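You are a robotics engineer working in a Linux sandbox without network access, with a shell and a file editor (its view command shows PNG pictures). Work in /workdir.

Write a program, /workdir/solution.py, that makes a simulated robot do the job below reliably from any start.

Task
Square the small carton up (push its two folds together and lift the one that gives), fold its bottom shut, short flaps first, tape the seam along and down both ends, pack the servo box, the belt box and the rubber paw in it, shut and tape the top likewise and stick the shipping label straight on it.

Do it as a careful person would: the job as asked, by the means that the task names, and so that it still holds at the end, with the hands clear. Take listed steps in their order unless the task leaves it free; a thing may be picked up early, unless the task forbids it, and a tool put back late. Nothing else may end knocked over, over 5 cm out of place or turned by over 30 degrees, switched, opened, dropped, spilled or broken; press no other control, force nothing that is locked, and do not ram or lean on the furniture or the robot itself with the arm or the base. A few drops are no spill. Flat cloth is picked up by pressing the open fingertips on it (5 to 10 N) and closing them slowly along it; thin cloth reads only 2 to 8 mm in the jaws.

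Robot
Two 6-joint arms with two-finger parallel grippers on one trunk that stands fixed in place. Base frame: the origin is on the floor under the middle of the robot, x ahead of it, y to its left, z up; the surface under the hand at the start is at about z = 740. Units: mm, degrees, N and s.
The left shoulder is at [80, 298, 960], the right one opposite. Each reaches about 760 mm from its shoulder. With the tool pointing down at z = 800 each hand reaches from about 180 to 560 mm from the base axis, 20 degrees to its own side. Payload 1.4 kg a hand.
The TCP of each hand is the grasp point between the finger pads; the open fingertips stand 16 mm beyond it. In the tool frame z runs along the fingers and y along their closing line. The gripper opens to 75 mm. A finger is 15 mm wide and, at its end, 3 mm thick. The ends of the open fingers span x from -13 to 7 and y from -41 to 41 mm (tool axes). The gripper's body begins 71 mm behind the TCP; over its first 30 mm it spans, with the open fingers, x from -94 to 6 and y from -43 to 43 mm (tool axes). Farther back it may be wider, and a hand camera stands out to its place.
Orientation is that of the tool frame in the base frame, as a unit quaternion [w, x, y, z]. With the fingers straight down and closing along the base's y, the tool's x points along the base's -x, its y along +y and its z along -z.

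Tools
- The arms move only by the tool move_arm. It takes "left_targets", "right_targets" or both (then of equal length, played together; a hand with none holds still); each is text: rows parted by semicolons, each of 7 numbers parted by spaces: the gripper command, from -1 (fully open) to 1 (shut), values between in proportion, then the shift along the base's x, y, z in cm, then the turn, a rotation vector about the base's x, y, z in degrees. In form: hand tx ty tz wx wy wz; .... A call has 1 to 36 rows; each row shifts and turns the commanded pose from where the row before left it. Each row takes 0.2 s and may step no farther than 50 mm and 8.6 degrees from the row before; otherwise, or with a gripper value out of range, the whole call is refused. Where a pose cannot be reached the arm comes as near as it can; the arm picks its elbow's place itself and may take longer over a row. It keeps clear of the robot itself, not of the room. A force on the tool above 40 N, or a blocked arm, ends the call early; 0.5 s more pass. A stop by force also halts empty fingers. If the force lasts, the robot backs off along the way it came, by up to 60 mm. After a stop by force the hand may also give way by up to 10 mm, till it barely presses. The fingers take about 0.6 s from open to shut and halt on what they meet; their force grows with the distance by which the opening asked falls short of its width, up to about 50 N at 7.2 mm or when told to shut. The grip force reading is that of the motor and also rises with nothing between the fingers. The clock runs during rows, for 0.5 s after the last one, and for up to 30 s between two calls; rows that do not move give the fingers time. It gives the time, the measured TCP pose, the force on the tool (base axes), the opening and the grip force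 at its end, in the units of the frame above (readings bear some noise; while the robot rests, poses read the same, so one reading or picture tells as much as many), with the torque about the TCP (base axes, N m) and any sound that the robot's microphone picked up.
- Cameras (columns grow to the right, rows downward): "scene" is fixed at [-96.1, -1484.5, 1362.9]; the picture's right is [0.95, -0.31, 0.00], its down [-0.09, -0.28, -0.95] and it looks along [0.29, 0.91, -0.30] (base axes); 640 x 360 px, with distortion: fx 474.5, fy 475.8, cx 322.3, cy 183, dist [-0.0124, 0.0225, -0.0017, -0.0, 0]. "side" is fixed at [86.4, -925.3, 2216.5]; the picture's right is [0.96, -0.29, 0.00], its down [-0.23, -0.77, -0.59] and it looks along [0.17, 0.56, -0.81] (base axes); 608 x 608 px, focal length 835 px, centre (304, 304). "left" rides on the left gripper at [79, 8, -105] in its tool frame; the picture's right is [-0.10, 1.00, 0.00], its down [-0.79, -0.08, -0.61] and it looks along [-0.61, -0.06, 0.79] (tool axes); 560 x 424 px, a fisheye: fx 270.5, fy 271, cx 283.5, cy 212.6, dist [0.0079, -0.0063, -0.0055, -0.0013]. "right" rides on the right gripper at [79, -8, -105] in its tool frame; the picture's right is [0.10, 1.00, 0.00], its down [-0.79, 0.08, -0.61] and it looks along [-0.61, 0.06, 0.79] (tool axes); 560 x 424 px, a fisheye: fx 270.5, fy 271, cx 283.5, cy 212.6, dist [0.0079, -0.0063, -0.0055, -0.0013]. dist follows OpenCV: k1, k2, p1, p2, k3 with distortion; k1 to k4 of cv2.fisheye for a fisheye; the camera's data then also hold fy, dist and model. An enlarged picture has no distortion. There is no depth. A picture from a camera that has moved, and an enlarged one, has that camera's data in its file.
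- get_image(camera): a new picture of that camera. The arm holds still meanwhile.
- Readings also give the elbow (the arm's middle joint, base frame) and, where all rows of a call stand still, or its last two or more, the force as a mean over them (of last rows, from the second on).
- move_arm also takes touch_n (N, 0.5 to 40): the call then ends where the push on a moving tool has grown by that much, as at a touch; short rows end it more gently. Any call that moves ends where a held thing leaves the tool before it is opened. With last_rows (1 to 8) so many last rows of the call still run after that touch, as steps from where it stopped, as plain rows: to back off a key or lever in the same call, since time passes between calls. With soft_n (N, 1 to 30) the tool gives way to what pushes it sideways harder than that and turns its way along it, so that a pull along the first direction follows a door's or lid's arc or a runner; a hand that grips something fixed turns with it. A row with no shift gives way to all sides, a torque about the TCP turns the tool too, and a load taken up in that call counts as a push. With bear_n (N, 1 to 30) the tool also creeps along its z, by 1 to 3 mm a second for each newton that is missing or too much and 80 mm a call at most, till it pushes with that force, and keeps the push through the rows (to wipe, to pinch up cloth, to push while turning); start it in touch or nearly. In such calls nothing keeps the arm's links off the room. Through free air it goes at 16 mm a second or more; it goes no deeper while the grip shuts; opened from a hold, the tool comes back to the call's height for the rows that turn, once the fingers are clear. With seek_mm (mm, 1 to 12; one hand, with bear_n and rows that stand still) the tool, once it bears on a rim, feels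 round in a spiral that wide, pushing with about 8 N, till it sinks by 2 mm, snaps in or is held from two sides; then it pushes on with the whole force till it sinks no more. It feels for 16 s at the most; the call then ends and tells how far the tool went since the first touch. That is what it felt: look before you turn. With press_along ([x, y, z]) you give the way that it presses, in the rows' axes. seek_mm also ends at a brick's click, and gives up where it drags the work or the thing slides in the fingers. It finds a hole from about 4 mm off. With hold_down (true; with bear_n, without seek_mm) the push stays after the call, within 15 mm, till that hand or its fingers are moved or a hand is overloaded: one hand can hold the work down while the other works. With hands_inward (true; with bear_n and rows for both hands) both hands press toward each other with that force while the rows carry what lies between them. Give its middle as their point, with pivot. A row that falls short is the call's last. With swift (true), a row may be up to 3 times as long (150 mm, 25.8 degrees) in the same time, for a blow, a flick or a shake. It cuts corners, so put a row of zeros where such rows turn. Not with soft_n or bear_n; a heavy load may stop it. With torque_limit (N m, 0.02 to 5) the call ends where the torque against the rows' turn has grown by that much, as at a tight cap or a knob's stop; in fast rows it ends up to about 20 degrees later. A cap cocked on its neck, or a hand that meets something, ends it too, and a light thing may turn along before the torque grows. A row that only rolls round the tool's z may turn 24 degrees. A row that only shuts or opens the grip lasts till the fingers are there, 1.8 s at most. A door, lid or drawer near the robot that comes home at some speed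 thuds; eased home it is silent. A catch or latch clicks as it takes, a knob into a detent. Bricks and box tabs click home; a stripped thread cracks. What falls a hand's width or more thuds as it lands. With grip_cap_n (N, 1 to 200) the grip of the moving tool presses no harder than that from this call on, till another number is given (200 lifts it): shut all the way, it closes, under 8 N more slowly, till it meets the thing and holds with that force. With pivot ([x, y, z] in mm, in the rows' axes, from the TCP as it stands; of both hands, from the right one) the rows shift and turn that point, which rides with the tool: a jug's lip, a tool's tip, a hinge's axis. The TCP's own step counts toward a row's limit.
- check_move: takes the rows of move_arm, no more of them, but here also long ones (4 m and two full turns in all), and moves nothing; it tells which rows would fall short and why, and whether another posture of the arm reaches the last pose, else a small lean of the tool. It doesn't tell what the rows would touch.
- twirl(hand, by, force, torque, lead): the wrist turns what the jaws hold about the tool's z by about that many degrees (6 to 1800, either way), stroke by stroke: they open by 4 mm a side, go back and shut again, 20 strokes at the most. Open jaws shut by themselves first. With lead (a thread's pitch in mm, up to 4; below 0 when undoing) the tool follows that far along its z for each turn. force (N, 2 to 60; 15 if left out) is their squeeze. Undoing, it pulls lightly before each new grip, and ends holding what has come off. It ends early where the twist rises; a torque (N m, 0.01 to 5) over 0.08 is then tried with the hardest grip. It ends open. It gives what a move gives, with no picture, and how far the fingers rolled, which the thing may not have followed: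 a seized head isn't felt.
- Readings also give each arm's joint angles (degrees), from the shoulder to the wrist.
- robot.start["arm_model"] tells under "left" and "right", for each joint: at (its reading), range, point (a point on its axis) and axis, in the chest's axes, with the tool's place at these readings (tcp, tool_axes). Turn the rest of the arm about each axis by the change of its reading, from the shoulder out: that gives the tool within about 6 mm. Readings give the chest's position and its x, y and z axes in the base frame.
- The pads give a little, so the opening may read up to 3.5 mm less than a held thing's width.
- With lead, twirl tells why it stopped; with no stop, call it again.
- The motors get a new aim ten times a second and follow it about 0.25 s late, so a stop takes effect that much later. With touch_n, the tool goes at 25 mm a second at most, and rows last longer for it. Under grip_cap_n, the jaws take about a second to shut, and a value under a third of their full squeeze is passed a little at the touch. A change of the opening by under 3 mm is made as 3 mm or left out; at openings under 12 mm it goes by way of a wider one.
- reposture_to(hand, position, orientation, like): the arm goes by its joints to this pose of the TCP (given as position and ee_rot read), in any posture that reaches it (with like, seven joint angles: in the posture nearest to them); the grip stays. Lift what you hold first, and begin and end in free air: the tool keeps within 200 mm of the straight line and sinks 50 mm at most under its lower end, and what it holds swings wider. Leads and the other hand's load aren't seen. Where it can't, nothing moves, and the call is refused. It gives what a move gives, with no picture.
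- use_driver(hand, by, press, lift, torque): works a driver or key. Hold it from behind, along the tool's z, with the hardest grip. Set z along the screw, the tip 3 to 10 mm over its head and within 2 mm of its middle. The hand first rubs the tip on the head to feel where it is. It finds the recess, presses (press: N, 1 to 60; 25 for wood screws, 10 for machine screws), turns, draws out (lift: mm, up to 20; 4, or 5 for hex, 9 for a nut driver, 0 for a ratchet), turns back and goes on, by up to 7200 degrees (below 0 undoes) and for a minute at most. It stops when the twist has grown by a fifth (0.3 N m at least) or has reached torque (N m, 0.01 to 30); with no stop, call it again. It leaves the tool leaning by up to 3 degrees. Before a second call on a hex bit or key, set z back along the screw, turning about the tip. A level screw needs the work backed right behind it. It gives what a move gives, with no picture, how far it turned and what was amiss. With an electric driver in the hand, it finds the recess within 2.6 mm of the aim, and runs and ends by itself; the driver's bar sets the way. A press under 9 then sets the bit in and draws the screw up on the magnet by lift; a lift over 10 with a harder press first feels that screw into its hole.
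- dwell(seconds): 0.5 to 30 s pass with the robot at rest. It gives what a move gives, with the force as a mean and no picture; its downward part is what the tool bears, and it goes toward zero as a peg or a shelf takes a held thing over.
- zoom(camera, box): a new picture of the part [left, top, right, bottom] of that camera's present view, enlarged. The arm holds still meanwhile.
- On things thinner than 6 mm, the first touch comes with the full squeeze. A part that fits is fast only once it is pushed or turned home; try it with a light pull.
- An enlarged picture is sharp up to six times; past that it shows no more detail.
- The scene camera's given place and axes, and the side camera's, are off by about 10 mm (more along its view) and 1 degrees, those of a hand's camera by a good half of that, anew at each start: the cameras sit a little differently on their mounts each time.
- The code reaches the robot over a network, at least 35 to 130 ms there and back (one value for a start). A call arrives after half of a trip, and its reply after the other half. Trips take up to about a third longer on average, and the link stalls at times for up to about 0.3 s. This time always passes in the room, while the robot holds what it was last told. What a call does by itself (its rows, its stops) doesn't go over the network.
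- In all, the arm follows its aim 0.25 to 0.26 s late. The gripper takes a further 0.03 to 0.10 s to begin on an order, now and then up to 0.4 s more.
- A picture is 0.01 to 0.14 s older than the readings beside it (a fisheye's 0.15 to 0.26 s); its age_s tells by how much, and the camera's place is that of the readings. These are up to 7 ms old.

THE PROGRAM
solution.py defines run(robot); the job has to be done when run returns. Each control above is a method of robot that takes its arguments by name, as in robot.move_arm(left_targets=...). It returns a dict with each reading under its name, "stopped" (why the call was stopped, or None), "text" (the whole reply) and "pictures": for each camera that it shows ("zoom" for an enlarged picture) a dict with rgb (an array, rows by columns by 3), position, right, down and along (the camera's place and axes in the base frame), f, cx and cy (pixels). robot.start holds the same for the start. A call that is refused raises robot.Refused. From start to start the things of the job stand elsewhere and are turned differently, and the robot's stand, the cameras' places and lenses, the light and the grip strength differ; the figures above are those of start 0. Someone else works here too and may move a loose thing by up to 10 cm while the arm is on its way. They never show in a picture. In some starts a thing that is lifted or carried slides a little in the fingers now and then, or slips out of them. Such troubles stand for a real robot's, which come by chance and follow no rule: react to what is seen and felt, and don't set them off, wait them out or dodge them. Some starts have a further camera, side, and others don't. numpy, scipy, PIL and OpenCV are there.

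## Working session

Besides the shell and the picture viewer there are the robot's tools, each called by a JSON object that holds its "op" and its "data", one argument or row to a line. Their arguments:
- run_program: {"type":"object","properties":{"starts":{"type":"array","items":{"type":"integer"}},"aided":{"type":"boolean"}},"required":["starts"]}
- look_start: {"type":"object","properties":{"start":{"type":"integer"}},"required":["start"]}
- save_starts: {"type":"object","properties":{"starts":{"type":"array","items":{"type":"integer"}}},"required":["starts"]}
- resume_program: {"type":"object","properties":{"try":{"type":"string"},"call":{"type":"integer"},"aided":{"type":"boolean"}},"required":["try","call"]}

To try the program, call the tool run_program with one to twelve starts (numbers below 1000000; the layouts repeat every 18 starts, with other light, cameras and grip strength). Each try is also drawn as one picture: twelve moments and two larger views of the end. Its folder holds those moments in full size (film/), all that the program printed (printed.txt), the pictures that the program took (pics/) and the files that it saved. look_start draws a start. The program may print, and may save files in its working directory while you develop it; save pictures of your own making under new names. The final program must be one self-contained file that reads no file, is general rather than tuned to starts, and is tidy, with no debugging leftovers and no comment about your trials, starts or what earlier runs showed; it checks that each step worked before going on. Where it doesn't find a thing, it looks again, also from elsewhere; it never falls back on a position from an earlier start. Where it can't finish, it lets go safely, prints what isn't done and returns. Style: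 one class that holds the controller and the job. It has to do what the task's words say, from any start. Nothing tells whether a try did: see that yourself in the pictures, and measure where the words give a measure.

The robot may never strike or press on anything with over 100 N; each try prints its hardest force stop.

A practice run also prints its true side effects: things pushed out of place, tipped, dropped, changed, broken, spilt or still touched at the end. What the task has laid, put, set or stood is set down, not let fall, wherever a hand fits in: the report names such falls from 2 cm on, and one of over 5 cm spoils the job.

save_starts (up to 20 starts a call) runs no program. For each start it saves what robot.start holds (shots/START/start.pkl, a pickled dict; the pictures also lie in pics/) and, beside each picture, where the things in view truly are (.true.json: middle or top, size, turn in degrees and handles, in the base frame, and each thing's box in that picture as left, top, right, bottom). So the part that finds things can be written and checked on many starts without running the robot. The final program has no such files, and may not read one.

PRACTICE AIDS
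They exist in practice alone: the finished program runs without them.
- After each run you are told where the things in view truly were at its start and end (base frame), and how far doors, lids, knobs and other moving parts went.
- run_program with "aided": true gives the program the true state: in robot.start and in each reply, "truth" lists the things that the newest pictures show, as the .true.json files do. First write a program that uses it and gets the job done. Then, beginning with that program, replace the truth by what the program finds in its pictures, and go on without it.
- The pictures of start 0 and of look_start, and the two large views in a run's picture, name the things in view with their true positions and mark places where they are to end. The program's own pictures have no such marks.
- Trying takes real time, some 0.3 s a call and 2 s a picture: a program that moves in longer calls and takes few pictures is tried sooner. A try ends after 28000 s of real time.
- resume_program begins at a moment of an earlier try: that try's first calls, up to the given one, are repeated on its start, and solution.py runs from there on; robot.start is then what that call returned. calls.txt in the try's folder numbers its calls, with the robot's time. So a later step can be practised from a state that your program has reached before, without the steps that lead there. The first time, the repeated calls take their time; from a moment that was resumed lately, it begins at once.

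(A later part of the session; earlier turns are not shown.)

```bash
cd /workdir && cat src/a_head.py src/b_math.py src/c_shapes.py
```

```text
"""Make up, pack, tape and label a small carton with a two-armed robot.

The arms are soft and read their poses some millimetres wrong. So the job begins with a survey, in which
the hand cameras calibrate the arms and map the table. From then on each step looks, acts and looks again.
Units are mm, degrees and N, and places are given in the base frame unless they say otherwise.
"""
import re
from collections import namedtuple
from types import SimpleNamespace

import cv2
import numpy as np
from scipy.linalg import block_diag
from scipy.spatial.distance import cdist
from scipy.spatial.transform import Rotation

X, Y, Z = np.eye(3)
ZERO = np.zeros(3)
TABLE = 740.0

# The robot
HANDS = ('left', 'right')
SIDE = {'left': -1, 'right': 1}
OTHER = {'left': 'right', 'right': 'left'}
SHOULDER = {'left': np.array([60.0, 300, 960]), 'right': np.array([60.0, -300, 960])}
SHOULDER_LINK, UPPER_ARM, FOREARM, WRIST_LINK, ELBOW_BEND = 20.0, 264.0, 252.25, 74.0, 13.76
WRIST_TO_TCP = np.array([44.0, 0, 166.3])
JOINT_RANGE = np.array([[-148, 173], [-88, 118], [ELBOW_BEND + 19, 175], [-88, 88], [2, 178], [-118, 118]])
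STIFFNESS = np.array([80, 80, 80, 11.5, 11.5, 11.5])    # N m per radian at the motors
PLAY = np.array([0, 0.04, 0.12, 0.35, 1.0, 0])          # degrees per N m that the motors do not read
HOME = np.array([-10, 12, 95, 68, 90, -10])
OPEN, SHUT = 75.0, 0.0
TIP = np.array([0, 0, 16.0])
CAMERA = np.array([79.0, 0, -105])
GAZE = np.array([-0.3, 0, 0.954])                       # the line of sight that the fingers leave free
SURVEY_JOINTS = np.array([[0, 19, 106, 49, 131, -84], [27, 15, 119, 1, 99, -86], [24, 42, 60, 77, 78, -93],
                          [31, 40, 89, 76, 144, -101], [62, 14, 131, 62, 143, 3], [51, 31, 78, 72, 93, 103],
                          [19, 26, 93, 52, 53, 77], [-6, 16, 107, 56, 49, 78], [-31, 10, 140, -15, 43, 101]])

MAP_STEP = 5.0
MAP_X, MAP_Y = np.arange(150, 800, MAP_STEP), np.arange(-780, 500, MAP_STEP)

# The carton: inner size, the heights of its walls (the short ones are lower), its flaps and the tape's width
LENGTH, WIDTH, CARD, FLAP, TAPE = 220.0, 150.0, 3.5, 76.0, 48.0
HINGES = np.array([44.0, 44, 48, 48])    # from the middle of the walls at -x, +x, -y and +y
CREASE_MOMENTS = (300.0, 300, 420, 420)    # N mm
SHORT, LONG = (0, 1), (3, 2)    # the flaps that the left and the right hand fold

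# The tape gun as it lies on its side, with x from its handle to its roller
HUB = np.array([37.0, 11, 29])
HANDLE = np.array([-90.0, -15, 29])
ROLLER = np.array([143.0, -45, 29])
GUN_CENTRE, GUN_WEIGHT = np.array([15.0, -5, 26]), 5.0
# The gun's places are x, y, yaw and roll. It is lifted and lowered well inside the table's edges, and if it has
# fallen on a wrong side, it is rolled on where the arm is free for that, until it would tip to the next side.
HOIST, RIGHTING = np.array([430.0, -430, 55, 0]), np.array([450.0, -440, 175])
ROLL_ON = {0: 0, -90: -25, 90: 25, -180: -100}

# The things to pack lie on a board about as thick as the carton's floor, and the label on a feeder
BOARD, FEEDER = TABLE + 8, TABLE + 75
LABEL_Y = -28.0    # where the label goes, from the seam

SURE = 0.16    # the least score at which a fit of the carton's edges is believed

# The carton's heading while its short flaps are folded, while it is shut and taped, and while it is packed
WORK_YAW, TAPE_YAW, PACK_YAW = -39.0, -31.0, -132.0

Pose = namedtuple('Pose', 'p R')
Box = namedtuple('Box', 'p R half')
# The tool's point `tip` is to be at p and to exert force and moment there; along `gives` it goes where the work lets it.
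Aim = namedtuple('Aim', 'p R tip force moment gives', defaults=(TIP, ZERO, ZERO, ZERO))

# The carton's middle and heading, the angle between its walls, the fold of the flaps at the end that is worked on,
# whether it lies on a long wall, whether its other end is shut, and whether the end that is worked on is taped.
Carton = namedtuple('Carton', 'x y yaw wall flaps lying shut taped', defaults=(False,))
# A thing's parts for many guesses at once: their middles, their half axes as columns, and which of them are round.
Solids = namedtuple('Solids', 'centres halves round')

# A small thing: the measure of its colour and the levels of that to try, its size, and its corners for a size.
Thing = namedtuple('Thing', 'name measure levels size corners')
# Where a thing was seen: the frame of its underside, and its size as it lies.
Sight = namedtuple('Sight', 'p R size')
# Where a thing goes in the carton, how far from its middle it is gripped, and how the tool leans along and across it.
Berth = namedtuple('Berth', 'x y offset lean tilt')

TRUNK_BEAM = Box(np.array([60.0, 0, 821]), np.eye(3), np.array([100, 400, 36]))


# ---------------------------------------------------------------------------------------------------- geometry

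def vec(*values):
    return np.array(values, float)


def stack(*parts):
    """Join arrays of like or broadcastable shape along a new last axis."""
    return np.stack(np.broadcast_arrays(*parts), -1).astype(float)


def norm(v):
    return np.linalg.norm(v, axis=-1)


def unit(v):
    return v / (norm(v)[..., None] + 1e-12)


def dot(a, b):
    return (a * b).sum(-1)


def sind(angle):
    return np.sin(np.radians(angle))


def cosd(angle):
    return np.cos(np.radians(angle))


def atand(y, x):
    return np.degrees(np.arctan2(y, x))


def wrap(angle, period=360):
    return (angle + period / 2) % period - period / 2


def heading(angle):
    return stack(cosd(angle), sind(angle), 0)


def mix(a, b, angle):
    """The direction that lies `angle` from a toward b, which is square to it."""
    return cosd(angle)[..., None] * a + sind(angle)[..., None] * b


def spin(axis, angle):
    return turned(np.outer(angle, unit(axis))).reshape(np.shape(angle) + (3, 3))


def turned(rotation_vector):
    return Rotation.from_rotvec(rotation_vector, degrees=True).as_matrix()


def rotvec(R):
    return Rotation.from_matrix(R).as_rotvec(degrees=True)


def axes(z, x):
    """The orientation with this z axis whose x axis is nearest to x."""
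    z = unit(z)
    x = unit(x - z * dot(x, z)[..., None])
    return stack(x, np.cross(z, x), z)


def jaw_axes(z, closing, camera_side):
    """The tool orientation with its fingers along z, closing along that line, the camera toward that side."""
    x = np.cross(closing, z)
    return axes(z, x if x @ camera_side > 0 else -x)


def on_table(x, y, yaw):
    return Pose(vec(x, y, TABLE), spin(Z, yaw))


def at(frame, x, y, z):
    return frame.p + stack(x, y, z) @ frame.R.T


def way(frame, x, y, z):
    return frame.R @ vec(x, y, z)


def local(frame, points):
    return (points - frame.p) @ frame.R


def yaw_of(frame):
    return atand(frame.R[1, 0], frame.R[0, 0])


def grid(*ranges):
    """All combinations of the given values, one in each row."""
    return stack(*np.meshgrid(*ranges, indexing='ij')).reshape(-1, len(ranges))


def distinct(rows, scale):
    """The rows whose first numbers differ by more than the scale from those of all rows that were kept before."""
    kept = []
    for row in rows:
        if all(norm((row - other)[:len(scale)] / scale) > 1 for other in kept):
            kept.append(row)
    return kept


def box_gap(box, centres, radii):
    """How far the nearest of some spheres is from a box."""
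    beyond = np.abs(local(box, centres)) - box.half
    return (norm(np.maximum(beyond, 0)) + np.minimum(beyond.max(-1), 0) - radii).min(-1)


# -------------------------------------------------------------------------------------------------- kinematics

def forward(hand, q):
    """The tool's pose and each joint's place and axis at the joint angles q, for one posture or many."""
    side = SIDE[hand]
    turn, shoulder, elbow, pitch, swing, roll = np.moveaxis(np.asarray(q, float), -1, 0)
    out, across = heading(side * turn), heading(side * turn + 90)
    first = SHOULDER[hand] + 0 * out
    second = first + SHOULDER_LINK * out
    third = second + UPPER_ARM * mix(Z, out, shoulder)
    fourth = third + FOREARM * mix(Z, out, shoulder + elbow - ELBOW_BEND)
    last_link = mix(Z, out, shoulder + elbow + pitch)
    wrist = fourth + WRIST_LINK * last_link
    hinge = np.cross(across, last_link)
    z = mix(last_link, across, side * (90 - swing))
    x = mix(hinge, np.cross(z, hinge), side * roll)
    R = stack(x, np.cross(z, x), z)
    places = np.stack([first, second, third, fourth, wrist, wrist], -2)
    directions = np.stack([side * Z + 0 * out, across, across, across, side * hinge, side * z], -2)
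    return Pose(wrist + R @ WRIST_TO_TCP, R), places, directions


def inverse(hand, pose):
    """The joint angles for one tool pose or many, and the degrees that are left to the nearest limit."""
    side = SIDE[hand]
    x, z = pose.R[..., 0], pose.R[..., 2]
    wrist = pose.p - pose.R @ WRIST_TO_TCP - SHOULDER[hand]
    turn = atand(wrist[..., 1], wrist[..., 0])
    out, across = heading(turn), heading(turn + 90)
    slope = atand(dot(z, out), z[..., 2]) % 360
    last_link = mix(Z, out, slope)
    span = wrist - WRIST_LINK * last_link - SHOULDER_LINK * out
    cosine = (dot(span, span) - UPPER_ARM ** 2 - FOREARM ** 2) / (2 * UPPER_ARM * FOREARM)
    bend = np.degrees(np.arccos(np.clip(cosine, -1, 1)))
    shoulder = atand(dot(span, out), span[..., 2]) - atand(FOREARM * sind(bend), UPPER_ARM + FOREARM * cosd(bend))
    hinge = np.cross(across, last_link)
    q = stack(side * turn, shoulder, bend + ELBOW_BEND, slope - shoulder - bend - ELBOW_BEND,
              90 - side * atand(dot(z, across), dot(z, last_link)), side * atand(dot(np.cross(hinge, x), z), dot(hinge, x)))
    margin = np.minimum(q - JOINT_RANGE[:, 0], JOINT_RANGE[:, 1] - q).min(-1)
    return q, margin - 500 * np.maximum(cosine - 1, 0)


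def margin_of(hand, aim):
    return inverse(hand, Pose(aim.p - aim.R @ aim.tip, aim.R))[1]


def shifted(hand, pose, change):
    """The pose that results when the joints turn by change(tool pose, joint places, joint axes)."""
    q = inverse(hand, pose)[0]
    before, places, directions = forward(hand, q)
    after = forward(hand, q + change(before, places, directions))[0]
    return Pose(pose.p + after.p - before.p, after.R @ before.R.T @ pose.R)


def droop(tool, places, directions):
    """The degrees by which each joint gives under the arm's own weight, unseen by its motor."""
    centres = [places[1:3].mean(0), places[2:4].mean(0), places[3], places[4], at(tool, -44, 0, -100)]
    moments = np.cross(np.array(centres) - places[:, None], -9.81e-3 * Z)
    return PLAY * dot(np.triu(np.tile([1.0, 1.0, 0.4, 0.35, 0.8], (6, 1)), -1), dot(moments, directions[:, None]))


def loaded(hand, pose, point, force, moment):
    """The pose to command so that the soft arm, standing at `pose`, exerts a force at `point` and a moment."""
    def wind_up(_, places, directions):
        return np.degrees(dot(directions, np.cross(point - places, force) / 1000 + moment) / STIFFNESS)
    return shifted(hand, pose, wind_up)


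def rows_text(opening, rows):
    """Rows of shifts in mm and turns in degrees, as the robot takes them."""
    return '; '.join(' '.join(f'{value:.4f}' for value in (1 - 2 * opening / OPEN, *row[:3] / 10, *row[3:]))
                     for row in rows)


def arm_spheres(hand, q, opening, load=()):
    """Centres and radii of spheres that cover an arm, its hand and the load's spheres (in tool axes)."""
    tool, places, directions = forward(hand, q)
    fingers = [(x, side * (opening / 2 + y), z, r) for side in (-1, 1) for x, y, z, r in
               ((1, 2, 10, 7), (-3, 4, -5, 11), (-7, 8, -25, 16), (-8, 14, -50, 17), (-38, 10, -50, 17))]
    body = [(x, y, -84, 22) for x in (-74, -44, -14) for y in (-30, 0, 30)]
    rest = [(-44, 0, -122, 34), (15, 0, -112, 12), (48, 0, -112, 12), (84, -8 * SIDE[hand], -112, 19)]
    held = np.array(fingers + body + rest + list(load), float)
    centres = [tool.p[..., None, :] + held[:, :3] @ np.swapaxes(tool.R, -1, -2)]
    for joint, count in ((1, 6), (2, 7), (3, 3)):
        share = np.linspace(0, 1, count)[:, None]
        centres.append((1 - share) * places[..., [joint], :] + share * places[..., [joint + 1], :])
    centres.append(places[..., [4], :] - 45 * SIDE[hand] * directions[..., [4], :])
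    return np.concatenate(centres, -2), np.r_[held[:, 3], np.full(17, 38.0)]


# ----------------------------------------------------------------------------------------------------- cameras

def distort(lens, angle):
    k, square = lens.dist, angle * angle
    return 1 + square * (k[0] + square * (k[1] + square * (k[2] + square * k[3])))


def pixels(lens, points):
    """Where a fisheye lens shows points that are given in its own axes."""
    radius = np.hypot(points[..., 0], points[..., 1]) + 1e-9
    angle = np.arctan2(radius, points[..., 2])
    return points[..., :2] * (angle * distort(lens, angle) / radius)[..., None] * lens.focal + lens.centre


def bearings(lens, uv):
    """The directions, in the camera's own axes, in which pixels look."""
    flat = (uv - lens.centre) / lens.focal
    angle = radius = norm(flat) + 1e-9
    for _ in range(6):
        angle = radius / distort(lens, angle)
    return stack(*np.moveaxis(flat, -1, 0) * np.sin(angle) / radius, np.cos(angle))


def project(view, points):
    return pixels(view, local(view, points))


def on_level(view, uv, height):
    """The points at the given height that pixels show."""
    rays = bearings(view, uv) @ view.R.T
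    return view.p + rays * ((height - view.p[2]) / rays[..., 2:])


def sample(image, uv):
    """An image's values at any array of pixel places; zero outside it."""
    flat = uv.reshape(-1, 2).astype(np.float32)
    padded = np.pad(flat, ((0, -len(flat) % 512), (0, 0))).reshape(-1, 512, 2)
    values = cv2.remap(image, padded, None, cv2.INTER_LINEAR)
    return values.reshape(-1, *image.shape[2:])[:len(flat)].reshape(uv.shape[:-1] + image.shape[2:])


def feature_tracks(views):
    """Lists of (view number, pixel) that show one and the same feature."""
    sift = cv2.SIFT_create(2000, contrastThreshold=0.012)
    found = []
    for view in views:
        keys, looks = sift.detectAndCompute(cv2.cvtColor(view.rgb, cv2.COLOR_RGB2GRAY), view.clear)
        uv = np.array([key.pt for key in keys]) - 0.25
        found.append((uv, np.sqrt(looks / looks.sum(1, keepdims=True)), bearings(view, uv)))
    parent = {}

    def root(item):
        while parent.setdefault(item, item) != item:
            item = parent[item]
        return item

    for i, (_, looks_i, rays_i) in enumerate(found):
        for j, (_, looks_j, rays_j) in enumerate(found[:i]):
            likeness = looks_i @ looks_j.T
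            planes = np.cross(unit(views[i].p - views[j].p), rays_i @ views[i].R.T)
            likeness[np.abs(planes @ views[j].R @ rays_j.T) > 0.15] = 0
            a, b = np.arange(len(likeness)), likeness.argmax(1)
            best, mutual = likeness[a, b], likeness.argmax(0)[b] == a
            likeness[a, b] = 0
            keep = mutual & (1 - best < 0.6 * (1 - likeness.max(1)))
< truncated lines 357-396 >
...lue, low, high):
    """From -1 at `low` to 1 at `high`, and no farther."""
    return np.clip(2 * (value - low) / (high - low) - 1, -1, 1)


def warmth(tint):
    return tint[..., 1] + tint[..., 2]


def rosiness(tint):
    return tint[..., 1] - tint[..., 2]


def looks_card(tint):
    """These tests tell from -1 to 1 how well a tint, less the table's own, fits a material."""
    return np.minimum(ramp(warmth(tint), -0.05, 0.15), ramp(rosiness(tint), 0.4, 0.2))


def looks_brown(tint):
    return np.minimum(ramp(warmth(tint), -0.3, -0.12), ramp(np.abs(rosiness(tint)), 0.45, 0.25))


def looks_red(tint):
    return ramp(rosiness(tint), 0.3, 0.7)


def blueness(tint):
    return -tint[..., 2]


def blackness(tint):
    return -tint[..., 0] - 3 * np.maximum(np.abs(rosiness(tint) - 0.05) - 0.15, 0)


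def whiteness(tint):
    return tint[..., 0] - np.maximum(warmth(tint) + 0.25, 0)


def edge_maps(view):
    """For eight directions across an edge, how clear such an edge is at each pixel, from 0 to 1."""
    du, dv = (cv2.Sobel(view.tint * np.float32([1, 3, 3]), -1, *order) for order in ((1, 0), (0, 1)))
    uu, uv, vv = dot(du, du), dot(du, dv), dot(dv, dv)
    total = uu + vv + 1e-9
    peak = cv2.dilate(total, np.ones((3, 3))) + 5 * np.median(total[view.clear > 0])
    strength = np.where(view.clear > 0, total / peak, 0)
    return [(strength * ((uu * cosd(a) ** 2 + uv * sind(2 * a) + vv * sind(a) ** 2) / total) ** 3).astype(np.float32)
            for a in np.arange(8) * 22.5]


def blurred_edges(views, blur):
    """Each view's edge maps, blurred and set one below the other. They are kept with the view."""
    for view in views:
        if 0 not in view.edges:
            view.edges[0] = edge_maps(view)
        if blur not in view.edges:
            view.edges[blur] = np.vstack([cv2.GaussianBlur(edges, (0, 0), blur) for edges in view.edges[0]])
    return [view.edges[blur] for view in views]


def outline(solids):
    """Samples along the edges of one set of solids: their part, and their place and direction in its half axes."""
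    samples = []
    for part, (halves, is_round) in enumerate(zip(solids.halves, solids.round)):
        size = 2 * norm(halves.T)
        if is_round:
            angles, ends = grid(np.linspace(0, 360, int(size[0] / 3), endpoint=False), (-1, 1)).T
            samples.append((part, heading(angles) + ends[:, None] * Z, heading(angles + 90)))
            continue
        for axis in np.flatnonzero(size > 8):
            count = int(size[axis] / 14) + 2
            places = grid((2 * np.arange(count) + 1) / count - 1, (-1, 1), (-1, 1))
            samples.append((part, np.roll(places, axis, 1), np.eye(3)[axis] + 0 * places))
    parts, places, directions = zip(*samples)
    return np.repeat(parts, list(map(len, places))), np.vstack(places), np.vstack(directions)


def spots(solids, parts, places):
    """The points that lie at these places in these parts."""
    weights = np.zeros((len(parts), len(solids.round), 4))
    weights[np.arange(len(parts)), parts] = np.c_[places, np.ones(len(parts))]
    frames = np.concatenate([np.swapaxes(solids.halves, -1, -2), solids.centres[..., None, :]], -2)
    return weights.reshape(len(parts), -1) @ frames.reshape(*frames.shape[:-3], -1, 3)


def unhidden(solids, points, eye):
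    """Which points none of the solids hides from the eye."""
    into = np.linalg.inv(solids.halves * np.where(solids.round[:, None], (0.8, 0.8, 1), 1)[:, None])
    start = ((points + 0.5 * unit(eye - points)) - solids.centres[:, None]) @ into.transpose(0, 2, 1)
    along = (eye - points) @ into.transpose(0, 2, 1) + 1e-9
    middle, half = -start / along, np.abs(0.999 / along)
    return ~(np.maximum((middle - half).max(-1), 0) < (middle + half).min(-1)).any(0)


def edge_score(views, maps, shape, about):
    """A function that tells for guesses near `about` how well the shape's edges lie on edges in the views.

    Also returns on how many samples it is based.
    """
    solids = shape(about)
    parts, places, directions = outline(solids)
    points = spots(solids, parts, places)
    onward = points + unit(np.einsum('nij,nj->ni', solids.halves[parts], directions))
    shown = []
    for view, image in zip(views, maps):
        uv = project(view, points)
        seen = unhidden(solids, points, view.p) & (sample(view.clear, uv) > 0)
        du, dv = (project(view, onward) - uv)[seen].T
        rows = np.round(atand(du, -dv) / 22.5) % 8 * len(view.clear)
        shown.append((view, image, seen, stack(0, rows)))
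    count = max(10, sum(seen.sum() for _, _, seen, _ in shown))

    def score(guesses):
        everywhere = spots(shape(guesses), parts, places)
        total = sum(sample(image, np.clip(project(view, everywhere[..., seen, :]), 0, np.flip(view.clear.shape) - 1)
                           + shift).sum(-1) for view, image, seen, shift in shown if seen.any())
        return (total + np.zeros(guesses.shape[:-1])) / count
    return score, count


def colour_score(views, images, shape, about):
    """A function that tells for guesses how well the shape's parts lie on its colour in the views."""
    halves = shape(about).halves
    inner = np.array([[0.7, 0.7, 0.7], [-0.7, -0.7, 0.7], [0.7, -0.7, -0.7], [-0.7, 0.7, -0.7], [0, 0, 0]])
    parts, places = np.repeat(np.arange(len(halves)), len(inner)), np.tile(inner, (len(halves), 1))

    def score(guesses):
        points = spots(shape(guesses), parts, places)
        return np.mean([sample(image, project(view, points)).mean(-1) for view, image in zip(views, images)], 0)
    return score


def placed(solids, origin, R):
    centres, halves, is_round = solids
    return Solids(origin[..., None, :] + centres @ np.swapaxes(R, -1, -2), R[..., None, :, :] @ halves, np.array(is_round))


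def blocks(*parts):
    """Upright solids from rows of middle, size and roundness."""
    return Solids(np.array([part[0] for part in parts], float), np.array([np.diag(part[1]) / 2 for part in parts]),
                  np.array([part[2] for part in parts]))


def standing(solids):
    """The shape of a rigid thing as a function of its x, y, yaw and, if given, its height above the table."""
    return lambda guess: placed(solids, stack(guess[..., 0], guess[..., 1], TABLE + guess[..., 3:].sum(-1)),
                                spin(Z, guess[..., 2]))


GUN = blocks((HANDLE, (126, 22, 34), False), (HUB, (73, 73, 52), True), (HUB, (106, 106, 48), True),
             (ROLLER, (24, 24, 50), True), ((7, -4.5, 1.5), (100, 53, 3), False))
GUN_HANDLE = blocks((HANDLE - 10 * X, (120, 12, 12), False))
GUN_PROFILE = grid(0, (-60, 64), (0, 58))
GUN_SPHERES = np.array([[-135, -15, 29, 24], [-100, -15, 29, 24], [-20, -15, 29, 30], [37, 11, 29, 60],
                        [95, -25, 29, 36], [140, -42, 29, 30]], float)


def gun_frame(x, y, yaw, roll):
    """The gun's frame where it rests on the table, rolled about its length from the side on which it belongs."""
    R = spin(Z, yaw) @ spin(X, roll)
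    return Pose(vec(x, y, TABLE - (GUN_PROFILE @ R[2]).min()) - HUB[2] * R[:, 2] * (X + Y), R)


def resting(solids, roll):
    """The shape of the gun's solids, rolled so far, as a function of its x, y and yaw."""
    frame = gun_frame(0, 0, 0, roll)
    return standing(placed(solids, frame.p - TABLE * Z, frame.R))


def gun_grip(x, lean, camera_side, roll=0):
    """The gun's pose in tool axes when its handle is gripped at x from above, leaning toward the roller."""
    R = axes(mix(-Z, X, lean), camera_side).T @ spin(X, roll)
    return Pose(-R @ (vec(x, *HANDLE[1:]) - 7 * spin(X, roll)[2]), R)


TAPE_GRIP = gun_grip(-42, 15, X)
CARRY_GRIPS = [(-58, lean, side) for lean, side in ((30, -X), (10, -X), (15, X), (-10, X), (-25, X))]


FLAT = Carton(0, 0, 0, 2.0, np.zeros(4), True, False)
SHEET_RIM = np.vstack([grid(np.linspace(-185, 185, 19), (-124, 124), 0), grid((-185, 185), np.linspace(-104, 104, 11), 0)])


def carton_shape(carton):
    """The carton's walls, working flaps, other flaps and tapes as a function of x, y, yaw, wall angle and four folds."""
    def shape(guess):
        wall, folds = guess[..., 3], guess[..., 4:]
        across = heading(wall)
        along = X + 0 * across
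        runs = np.stack([across, across, along, along], -2)
        outward = np.stack([heading(wall + 90), heading(wall - 90), 0 * along - Y, 0 * along + Y], -2)
        middles = np.stack([-LENGTH * along, LENGTH * along, -WIDTH * across, WIDTH * across], -2) / 2 + CARD / 2 * outward
        spans = vec(WIDTH, WIDTH, LENGTH, LENGTH)[:, None] / 2
        centres, halves = [middles], [stack(runs * spans, outward * CARD / 2, HINGES[:, None] * Z)]
        for end, angles in ((Z, folds), (-Z, 0 * folds + 90 * carton.shut)):
            centres.append(middles + HINGES[:, None] * end + FLAP / 2 * mix(end, -outward, angles))
            halves.append(stack(runs * (spans - 3), CARD / 2 * mix(outward, end, angles), FLAP / 2 * mix(end, -outward, angles)))
        for end in [Z] * carton.taped + [-Z] * carton.shut:
            centres.append(0 * along[..., None, :] + (HINGES[-1] + CARD / 2 - 21) * end)
            halves.append(stack((LENGTH / 2 + CARD + 1) * along, TAPE / 2 * across, 22 * Z)[..., None, :, :])
        height = CARD + WIDTH / 2 * sind(wall) if carton.lying else middle_height(carton)
        return placed((np.concatenate(centres, -2), np.concatenate(halves, -3), [False] * (9 + len(centres))),
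                      stack(guess[..., 0], guess[..., 1], TABLE + height), spin(Z, guess[..., 2]) @ spin(X, 90 * carton.lying))
    return shape


def middle_height(carton):
    """How high the middle of the standing carton's walls is above the table."""
    return HINGES[-1] + (CARD / 2 if carton.shut else FLAP)


def carton_numbers(carton):
    return np.r_[carton[:4], carton.flaps].astype(float)


def leeway(carton):
    """By how much each of the carton's numbers may be off after it has been handled."""
    opened = carton.wall > 5
    return np.r_[12, 12, 5, 1.5 if carton.shut or carton.taped else 5 * opened, np.full(4, 5 * (opened and not carton.taped))]


def carton_frame(carton):
    return on_table(carton.x, carton.y, carton.yaw)


def carton_box(carton):
    frame, solids = carton_frame(carton), carton_shape(carton)(carton_numbers(carton))
    corners = local(frame, solids.centres[:, None] + grid(*[(-1, 1)] * 3) @ solids.halves.transpose(0, 2, 1)).reshape(-1, 3)
    return Box(at(frame, *(corners.min(0) + corners.max(0)) / 2), frame.R, np.ptp(corners, axis=0) / 2)


def crease(carton, flap):
    """The middle of the crease of a flap, with the x axis pointing into the carton and z out of its open end."""
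    solids = carton_shape(carton)(carton_numbers(carton))
    _, outward, end = solids.halves[flap].T
    return Pose(solids.centres[flap] + end, axes(end, -outward))


def square_frame(carton):
    """The frame on the table that best fits a standing carton whose corners are not quite square."""
    return on_table(carton.x, carton.y, carton.yaw + (carton.wall - 90) / 2)


def top_of(carton):
    """How high the shut end of the standing carton is above the table."""
    return middle_height(carton) + HINGES[-1] + CARD


def tape_shown(view, carton, runs):
    """For places along the seam and on down the end walls: 1 where a view shows tape, -1 where it shows none, else 0."""
    frame, end, run = square_frame(carton), LENGTH / 2 + CARD, runs[:, None]
    points = at(frame, np.clip(run, -end, end), vec(-42, -8, 8, 42), top_of(carton) - np.maximum(np.abs(run) - end, 0))
    normals = np.where(np.abs(run) > end, np.sign(run) * frame.R[:, 0], Z)
    uv = project(view, points)
    in_view = (sample(view.clear, uv) > 0).all(-1) & (dot(unit(view.p - points[:, 1]), normals) > 0.2)
    return in_view * np.sign(warmth(sample(view.tint, uv)) @ vec(-0.5, 0.5, 0.5, -0.5) - 0.12)


def block_corners(length, width, height):
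    return grid((-length / 2, length / 2), (-width / 2, width / 2), (0, height))


DOME = np.vstack([radius * heading(np.arange(0, 360, 20)) + z * Z for radius, z in ((21, 2), (22, 11), (17, 24), (8, 31))])
SERVO = Thing('servo box', rosiness, np.arange(0.2, 1, 0.1), (62, 44, 32), block_corners)
BELT = Thing('belt box', blueness, np.arange(0.1, 0.9, 0.08), (90, 40, 26), block_corners)
PAW = Thing('rubber paw', blackness, np.arange(-5, -2.6, 0.12), (44, 44, 33), lambda *size: DOME)
LABEL = Thing('label', whiteness, np.arange(4.2, 5.6, 0.08), (114, 76, 0), block_corners)
LABEL_SHEET = blocks((ZERO, (*LABEL.size[:2], 0.3), False))
BERTHS = {'servo box': Berth(22, -28, 0, -15, 0), 'belt box': Berth(3, 33, 19, -12, 15), 'rubber paw': Berth(-36, -26, 0, 20, 0)}
COMPASS = heading(np.arange(0, 360, 15))


def fit_outline(view, rim, corners):
    """Lay the shadow that corners cast from the eye over a blob's rim, both in one level plane.

    The corners are given relative to that plane. Returns the x, y and yaw that fit best, and the mean miss.
    """
    yaws = np.arange(-90, 90, 0.5 if np.ptp(corners[:, 2]) == 0 else 3)
    turned_corners, places = corners @ spin(Z, -yaws), np.tile((rim.min(0) + rim.max(0)) / 2, (len(yaws), 1))
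    reach, weight = (rim @ COMPASS.T).max(0), 1
    for _ in range(4):
        rays = places[:, None] + turned_corners - view.p
        miss = reach - ((view.p + rays * (rim[0, 2] - view.p[2]) / rays[..., 2:]) @ COMPASS.T).max(1)
        places += 2 * (weight * miss) @ COMPASS / np.sum(weight + 0 * miss, -1, keepdims=True)
        weight = 1 / (1 + (miss / 4) ** 2)
    misses = np.minimum(np.abs(miss), 6).mean(-1)
    return (*places[misses.argmin(), :2], yaws[misses.argmin()], misses.min())


def blobs_like(view, thing, size, base, tint):
    """Rows of x, y, yaw and miss for all blobs, at all levels of its colour, that are about as large as a thing."""
    measure = np.where(view.clear > 0, thing.measure(tint), -np.inf)
    corners, fits = thing.corners(*size) - size[2] / 2 * Z, [(0, 0, 0, 6)]
    for level in thing.levels:
        mask = cv2.morphologyEx((measure > level).astype(np.uint8), cv2.MORPH_CLOSE, np.ones((3, 3)))
        for contour in cv2.findContours(mask, cv2.RETR_LIST, cv2.CHAIN_APPROX_SIMPLE)[0]:
            rim = on_level(view, cv2.convexHull(contour)[:, 0], base + size[2] / 2)
            if 0.6 < cv2.contourArea(rim[:, :2].astype(np.float32)) / size[0] / size[1] < 2.4:
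                fits.append(fit_outline(view, rim, corners))
    return np.array(fits)


def on_map(field, points):
    return sample(field, stack(points[..., 1] - MAP_Y[0], points[..., 0] - MAP_X[0]) / MAP_STEP)


def spread_over(places, points):
    """Points of a thing on the table, for each of many rows of its x, y and yaw."""
    return stack(places[..., :1], places[..., 1:2], TABLE) + points @ np.swapaxes(spin(Z, places[..., 2]), -1, -2)


def distances(mask):
    """For each cell of a map, how far it is to the nearest cell outside the mask."""
    return MAP_STEP * np.maximum(cv2.distanceTransform(mask, cv2.DIST_L2, 5) - 0.5, 0)
```

```bash
cd /workdir && cat src/d_arm.py
```

```text
class Packer:
    """The controller of both arms, what it sees, and the job."""

    def __init__(self, robot):
        self.robot = robot
        self.reading = robot.start
        self.random = np.random.default_rng(0)
        self.errors = {hand: np.zeros(12) for hand in HANDS}    # of six joint readings, camera place and camera turn
        self.mount = {}    # each hand camera's pose on its tool, as told
        self.wood = {}    # the table's tint in each hand camera
        self.order = {hand: self.read_pose(hand) for hand in HANDS}    # the commanded poses, in the robot's own terms
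        self.lag = {hand: np.zeros(6) for hand in HANDS}    # what has to be added to an aim for the hand to get there
        self.opening = {hand: OPEN for hand in HANDS}
        self.load = {hand: () for hand in HANDS}    # spheres that cover what a hand holds
        self.busy = {hand: False for hand in HANDS}    # whether a hand presses on something or holds it
        self.heard = ''
        self.floor = TABLE + 130    # free travel stays above this height
        self.edge_room = self.free_room = None    # maps of the distance to the table's edge and to the things on it
        self.leaflet = self.gun = None
        self.carton = self.last_seen = None    # the carton as it should now be, and as it was last seen
        self.sealed = False    # whether the end that is worked on was seen to be fully taped
        self.bench = self.dock = None    # where the carton is folded and taped, and where it is packed
        self.park = self.gun_home = None    # where the gun lies ready, and where it belongs
        self.held = {}    # the width of what a hand carries, and how to lay that down should the job break off
        self.slant = 0    # how far the fingers that hold the label point aside of its length
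        self.sights = {}    # where the small things were last seen

    # ------------------------------------------------------------------------------------------------ the arms

    def read_pose(self, hand):
        w, x, y, z = self.reading[f'{hand}_ee_rot']
        return Pose(vec(*self.reading[f'{hand}_position']), Rotation.from_quat([x, y, z, w]).as_matrix())

    def width(self, hand):
        return self.reading[f'{hand}_width']

    def true_pose(self, hand, read):
        return shifted(hand, read, lambda *arm: self.errors[hand][:6] + droop(*arm))

    def as_read(self, hand, true):
        return shifted(hand, true, lambda *arm: -self.errors[hand][:6] - droop(*arm))

    def pose(self, hand):
        return self.true_pose(hand, self.read_pose(hand))

    def joints(self, hand):
        return inverse(hand, self.order[hand])[0]

    def command(self, hand, aim):
        """The pose to order for an aim. Where the arm falls short, the tool leans outward about its tip."""
        lag = self.lag[hand]
        outward = (aim.p - SHOULDER[hand]) * (X + Y)
        for lean in range(0, 41, 2):
            R = spin(np.cross(outward, Z), lean) @ turned(lag[3:]) @ aim.R
            pose = Pose(aim.p + lag[:3] - R @ aim.tip, R)
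            if inverse(hand, pose)[1] > -3:
                pose = self.as_read(hand, loaded(hand, pose, aim.p, aim.force, aim.moment))
                if inverse(hand, pose)[1] > 2:
                    return pose
        raise RuntimeError(f'the {hand} hand cannot reach {aim.p.round()}')

    def play(self, paths, step=35, swing=7, rest=0, **options):
        """Move hands together through lists of commanded poses, in rows of at most `step` mm and `swing` degrees."""
        rows = []
        for leg in zip(*[zip([self.order[hand], *path], path) for hand, path in paths.items()]):
            moves = np.array([np.r_[end.p - start.p, rotvec(end.R @ start.R.T)] for start, end in leg])
            count = 1 + int(max(norm(moves[:, :3]).max() / step, norm(moves[:, 3:]).max() / swing))
            rows += [moves / count] * count
        rows += [np.zeros((len(paths), 6))] * rest
        self.heard = ''
        for first in range(0, len(rows), 36):
            self.run_rows(list(paths), np.array(rows[first:first + 36]), options)

    def run_rows(self, hands, rows, options):
        """Make one call with rows of shifts and turns for each hand, and keep track of the commanded poses."""
        targets = {f'{hand}_targets': rows_text(self.opening[hand], rows[:, i]) for i, hand in enumerate(hands)}
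        self.reading = self.robot.move_arm(**targets, **options)
        self.heard += str(self.reading.get('heard') or '')
        trouble = self.reading['stopped']
        short = re.search(r'(left|right) hand out of reach.*?row (\d+).*?by ([\d.]+) mm and ([\d.]+)', self.reading['text'])
        if short and not trouble:
            trouble, rows = short[0], rows[:int(short[2])]
            last = rows[-1, hands.index(short[1])]
            rows[-1] *= max(1 - (float(short[3]) + 5 * float(short[4])) / (norm(last[:3]) + 5 * norm(last[3:]) + 1e-6), 0)
        for row in rows:
            for hand, move in zip(hands, row):
                self.order[hand] = Pose(self.order[hand].p + move[:3], turned(move[3:]) @ self.order[hand].R)
        if self.reading['stopped']:
            self.order = {hand: self.read_pose(hand) for hand in HANDS}
        for hand, (width, _) in list(self.held.items()):
            if self.width(hand) < width - 8 or f'({hand} hand): the held thing left' in str(trouble):
                self.carries(hand, ())
                trouble = f'the {hand} hand has lost what it held'
        if trouble:
            raise RuntimeError(f'a move ended early: {trouble}')

    def carries(self, hand, spheres, put_back=None):
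        """Note the spheres that cover what a hand now holds, if anything, and how to lay it down."""
        self.load[hand] = spheres
        self.held.pop(hand, None)
        if put_back:
            self.held[hand] = self.width(hand), put_back

    def drive(self, step=12, swing=5, gain=0.5, turn_gain=0.0, **aims):
        """Move hands in straight lines to an aim or through a list of aims, and learn how far they lag behind."""
        aims = {hand: aim if isinstance(aim, list) else [aim] for hand, aim in aims.items()}
        self.play({hand: [self.command(hand, aim) for aim in path] for hand, path in aims.items()}, step, swing)
        misses = {}
        for hand, path in aims.items():
            aim, pose = path[-1], self.pose(hand)
            self.busy[hand] = aim.force.any() or len(self.load[hand]) > 0
            misses[hand] = aim.p - at(pose, *aim.tip)
            self.lag[hand] = self.lag[hand] + np.r_[gain * (misses[hand] - aim.gives * (misses[hand] @ aim.gives)),
                                                    turn_gain * rotvec(aim.R @ pose.R.T)]
            self.lag[hand] = np.clip(self.lag[hand], -vec(25, 25, 25, 8, 8, 8), vec(25, 25, 25, 8, 8, 8))
        return misses

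    def settle(self, within=2.0, step=15, turn_gain=0.0, **aims):
        """Drive to aims in free air, and again until the hands are there."""
        for _ in range(4):
            if max(map(norm, self.drive(step, gain=0.8, turn_gain=turn_gain, **aims).values())) < within:
                return

    def grip(self, hand, opening, **options):
        self.opening[hand] = opening
        self.play({hand: [self.order[hand]]}, **options)
        return self.width(hand)

    def wait(self, seconds):
        self.reading = self.robot.dwell(seconds=seconds)

    def room(self, hand, q):
        """How much room postures have, beyond a margin, to the table's things, the robot, the leaflet and the carton."""
        centres, radii = self.spheres(hand, q)
        other, other_radii = self.spheres(OTHER[hand], inverse(OTHER[hand], self.read_pose(OTHER[hand]))[0])
        apart = (cdist(centres.reshape(-1, 3), other) - other_radii).min(-1).reshape(centres.shape[:-1])
        boxes = [TRUNK_BEAM] + [box for box in (self.leaflet, self.carton and carton_box(self.carton)) if box]
        return stack((centres[..., 2] - radii).min(-1) - self.floor, (apart - radii).min(-1) - 45,
                     *[box_gap(box, centres, radii) - 25 for box in boxes])

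    def spheres(self, hand, q):
        return arm_spheres(hand, q + self.errors[hand][:6], self.opening[hand], self.load[hand])

    def route(self, hand, goal):
        """Joint angles along a short free way to the posture `goal`, or None. Near its ends it may have less room."""
        start = self.joints(hand)
        lever = vec(6, 6, 5, 3, 3, 2)
        noise = self.random.normal(size=(400, 2, 6)) * np.linspace(0.3, 1.6, 400)[:, None, None] * (12, 12, 14, 18, 14, 14)
        vias = np.array([0.8 * start + 0.2 * goal, 0.2 * start + 0.8 * goal]) + noise - vec(0, 8, 3, -6, 0, 0)
        vias[::3] = (start + goal) / 2 + 1.5 * noise[::3, :1] - vec(0, 10, 3, -6, 0, 0)
        ways = [np.vstack([start, via, goal]) for via in np.clip(vias, JOINT_RANGE[:, 0] + 6, JOINT_RANGE[:, 1] - 6)]
        ways.sort(key=lambda corners: norm(np.diff(corners, axis=0) * lever).sum())
        for corners in [np.array([start, goal])] + ways:
            marks = np.r_[0, np.cumsum(norm(np.diff(corners, axis=0) * lever) + 1e-6)]
            gone = np.linspace(0, marks[-1], int(marks[-1] / 20) + 2)
            q = stack(*[np.interp(gone, marks, angles) for angles in corners.T])
            room = self.room(hand, q)
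            least = np.minimum(room[0] + 0.1 * gone[:, None], room[-1] + 0.1 * gone[::-1, None])
            if (room > np.minimum(least, 0) - 3).all() and np.allclose(inverse(hand, forward(hand, q)[0])[0], q):
                return q
        return None

    def travel(self, **goals):
        """Bring hands through free air, one after the other, to aims or to joint angles. An idle hand makes way."""
        idle = {hand for hand in HANDS if not self.busy[hand]}
        for hand, goal in goals.items():
            idle.discard(hand)
            self.lag[hand] = np.zeros(6)
            q = inverse(hand, self.command(hand, goal))[0] if isinstance(goal, Aim) else goal
            may_yield = idle and q is not HOME
            path = None if may_yield and self.room(hand, q)[1] < 0 else self.route(hand, q)
            if path is None and may_yield:
                self.travel(**{OTHER[hand]: HOME})
                path = self.route(hand, q)
            if path is None:
                raise RuntimeError(f'the {hand} hand finds no free way')
            self.follow(hand, path)

    def follow(self, hand, path):
        self.lag[hand] = np.zeros(6)
        self.play({hand: [Pose(p, R) for p, R in zip(*forward(hand, path[1:])[0])]}, rest=2)

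    # --------------------------------------------------------------------------------------------- the cameras

    def camera_pose(self, view):
        tool, errors, mount = self.true_pose(view.hand, view.tool), self.errors[view.hand], self.mount[view.hand]
        return Pose(at(tool, *mount.p + errors[6:9]), tool.R @ turned(errors[9:]) @ mount.R)

    def picture(self, hand, show_load=False):
        """A view from a hand's camera, with the mask of the pixels that the robot does not cover."""
        shot = self.robot.get_image(camera=hand)['pictures'][hand]
        tool = self.read_pose(hand)
        self.mount.setdefault(hand, Pose(local(tool, shot['position']), tool.R.T @ axes(shot['along'], shot['right'])))
        view = SimpleNamespace(hand=hand, rgb=shot['rgb'], tint=tint_of(shot['rgb']), tool=tool, edges={},
                               dist=shot['dist'], focal=vec(shot['f'], shot['fy']), centre=vec(shot['cx'], shot['cy']))
        view.p, view.R = self.camera_pose(view)
        view.clear = cv2.circle(np.zeros(view.rgb.shape[:2], np.uint8), view.centre.astype(int), 272, 255, -1)
        for arm in HANDS:
            centres, radii = arm_spheres(arm, inverse(arm, self.pose(arm))[0], self.width(arm),
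                                         () if show_load else self.load[arm])
            for centre, radius in zip(local(view, centres), radii):
                if centre[2] > 0.3 * norm(centre) > 0.4 * radius:
                    cv2.circle(view.clear, pixels(view, centre).astype(int),
                               int(view.focal[0] * np.arcsin(radius / norm(centre))) + 8, 0, -1)
        return view

    def face(self, hand, target, bearing, elevation=55, distance=380):
        """Turn a hand's camera on a point from about the given bearing, elevation and distance, as the arm can manage."""
        self.opening[hand] = SHUT
        stray = self.random.normal(size=(3000, 3)) * np.linspace(0.3, 2, 3000)[:, None]
        eyes = target + (distance + 30 * stray[:, :1]) * mix(heading(bearing + 15 * stray[:, 1]), Z,
                                                            np.minimum(elevation + 8 * stray[:, 2], 88))
        R = axes(target - eyes, heading(self.random.uniform(0, 360, 3000))) @ axes(GAZE, X).T
        q, margin = inverse(hand, Pose(eyes - R @ CAMERA, R))
        cost = dot(stray, stray) + norm(q - self.joints(hand)) / 40
        for batch in np.array_split(np.argsort(np.where(margin > 8, cost, np.inf))[:1500], 10):
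            goals = q[batch][(margin[batch] > 8) & (self.room(hand, q[batch]).min(-1) > 5)]
            for path in (self.route(hand, goal) for goal in goals[:2]):
                if path is not None:
                    return self.follow(hand, path)
        raise RuntimeError(f'the {hand} camera finds no place to look from')

    def look(self, hand, *where):
        self.face(hand, *where)
        return self.picture(hand)

    def calibrate(self, views):
        """Adjust views, features and the arms' errors until they agree. Returns the well-placed features."""
        tracks = feature_tracks(views)
        count, size = len(tracks), 6 * len(views)
        view_of, uv = map(np.array, zip(*[sight for track in tracks for sight in track]))
        point_of = np.repeat(np.arange(count), [len(track) for track in tracks])
        rays = np.array([bearings(views[i], pixel) for i, pixel in zip(view_of, uv)])
        lens = views[0]
        for turn, scale in enumerate([15] * 3 + [6] * 3 + [2.5] * 3 + [1] * 9):
            eyes, R = np.array([view.p for view in views])[view_of], np.array([view.R for view in views])[view_of]
            if turn in (0, 3, 6, 9):
                points, good = triangulate(eyes, (R @ rays[..., None])[..., 0], point_of, count)
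            seen = points[point_of] - eyes
            inside = (seen[:, None] @ R)[:, 0]
            error = pixels(lens, inside) - pixels(lens, rays)
            by_point = stack(*[pixels(lens, inside + 1e-3 * e) - pixels(lens, inside) for e in (X, Y, Z)]) \
                @ R.transpose(0, 2, 1) * 1e3
            by_view = np.concatenate([-by_point, np.cross(by_point, seen[:, None])], -1)
            weight = (good[point_of] / (1 + dot(error, error) / scale ** 2) / max(0.4, scale / 3) ** 2)[:, None, None]
            point_t, view_t = weight * by_point.transpose(0, 2, 1), weight * by_view.transpose(0, 2, 1)
            firmness = sum_by(point_of, point_t @ by_point, count) * (1 + 1e-4 * np.eye(3)) + 1e-7 * np.eye(3)
            point_pull = sum_by(point_of, point_t @ error[..., None], count)[..., 0]
            if turn == 12:
                bare = cv2.erode(np.float32(norm(self.table_tints(views)[..., 1:]) < 0.06), np.ones((3, 3)))
                sure = good & (np.linalg.inv(firmness)[:, 2, 2] < 6) & (on_map(bare, points) > 0.5)
                sure &= np.abs(points[:, 2] - TABLE) < 25
                on_top = sure & (np.abs(points[:, 2] - np.median(points[sure, 2])) < 6)
            if turn >= 12:
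                firmness[on_top, 2, 2] += 0.25
                point_pull[on_top, 2] += 0.25 * (points[on_top, 2] - TABLE)
            spread = np.linalg.inv(firmness)
            link = np.zeros((count, len(views), 6, 3))
            link[point_of, view_of] = view_t @ by_point
            link = link.reshape(count, size, 3)
            matrix, pull = self.arm_terms(views)
            matrix[:size, :size] += block_diag(*sum_by(view_of, view_t @ by_view, len(views))) \
                - np.tensordot(link @ spread, link, ((0, 2), (0, 2)))
            pull[:size] += sum_by(view_of, view_t @ error[..., None], len(views)).ravel() \
                - (link @ spread @ point_pull[..., None]).sum(0)[:, 0]
            change = -np.linalg.solve(matrix, pull)
            points = points - (spread @ (point_pull + change[:size] @ link)[..., None])[..., 0]
            for view, step in zip(views, change[:size].reshape(-1, 6)):
                view.p, view.R = view.p + step[:3], turned(np.degrees(step[3:])) @ view.R
            for hand, step in zip(HANDS, change[size:].reshape(2, 12)):
                self.errors[hand] = self.errors[hand] + step
        if (np.bincount(view_of, good[point_of] & (norm(error) < 1), len(views)) > 20).mean() < 0.6:
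            raise RuntimeError('the survey shows too little to calibrate the arms')
        return points[good & (np.trace(spread, axis1=1, axis2=2) < 9)]

    def arm_terms(self, views):
        """Normal equations that tie each view to its arm, and keep the arms' errors small."""
        size = 6 * len(views)
        prior = np.tile(np.repeat([1.5, 1.5, 5, 0.35], 3) ** -2.0, 2)
        slack = np.repeat([0.6, np.radians(0.09)], 3) ** -2.0
        matrix = np.diag(np.r_[np.zeros(size), prior])
        pull = np.r_[np.zeros(size), prior * np.concatenate([self.errors[hand] for hand in HANDS])]
        for i, view in enumerate(views):
            expected = self.camera_pose(view)
            tool, places, directions = forward(view.hand, inverse(view.hand, view.tool)[0])
            by_joints = np.radians(np.vstack([np.cross(directions, expected.p - places).T, directions.T]))
            slope = np.zeros((6, size + 24))
            slope[:, 6 * i:6 * i + 6] = np.eye(6)
            first = size + 12 * HANDS.index(view.hand)
            slope[:, first:first + 12] = -np.hstack([by_joints, block_diag(tool.R, np.radians(tool.R))])
            matrix += slope.T * slack @ slope
            pull += slope.T * slack @ np.r_[view.p - expected.p, np.radians(rotvec(view.R @ expected.R.T))]
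        return matrix, pull
```

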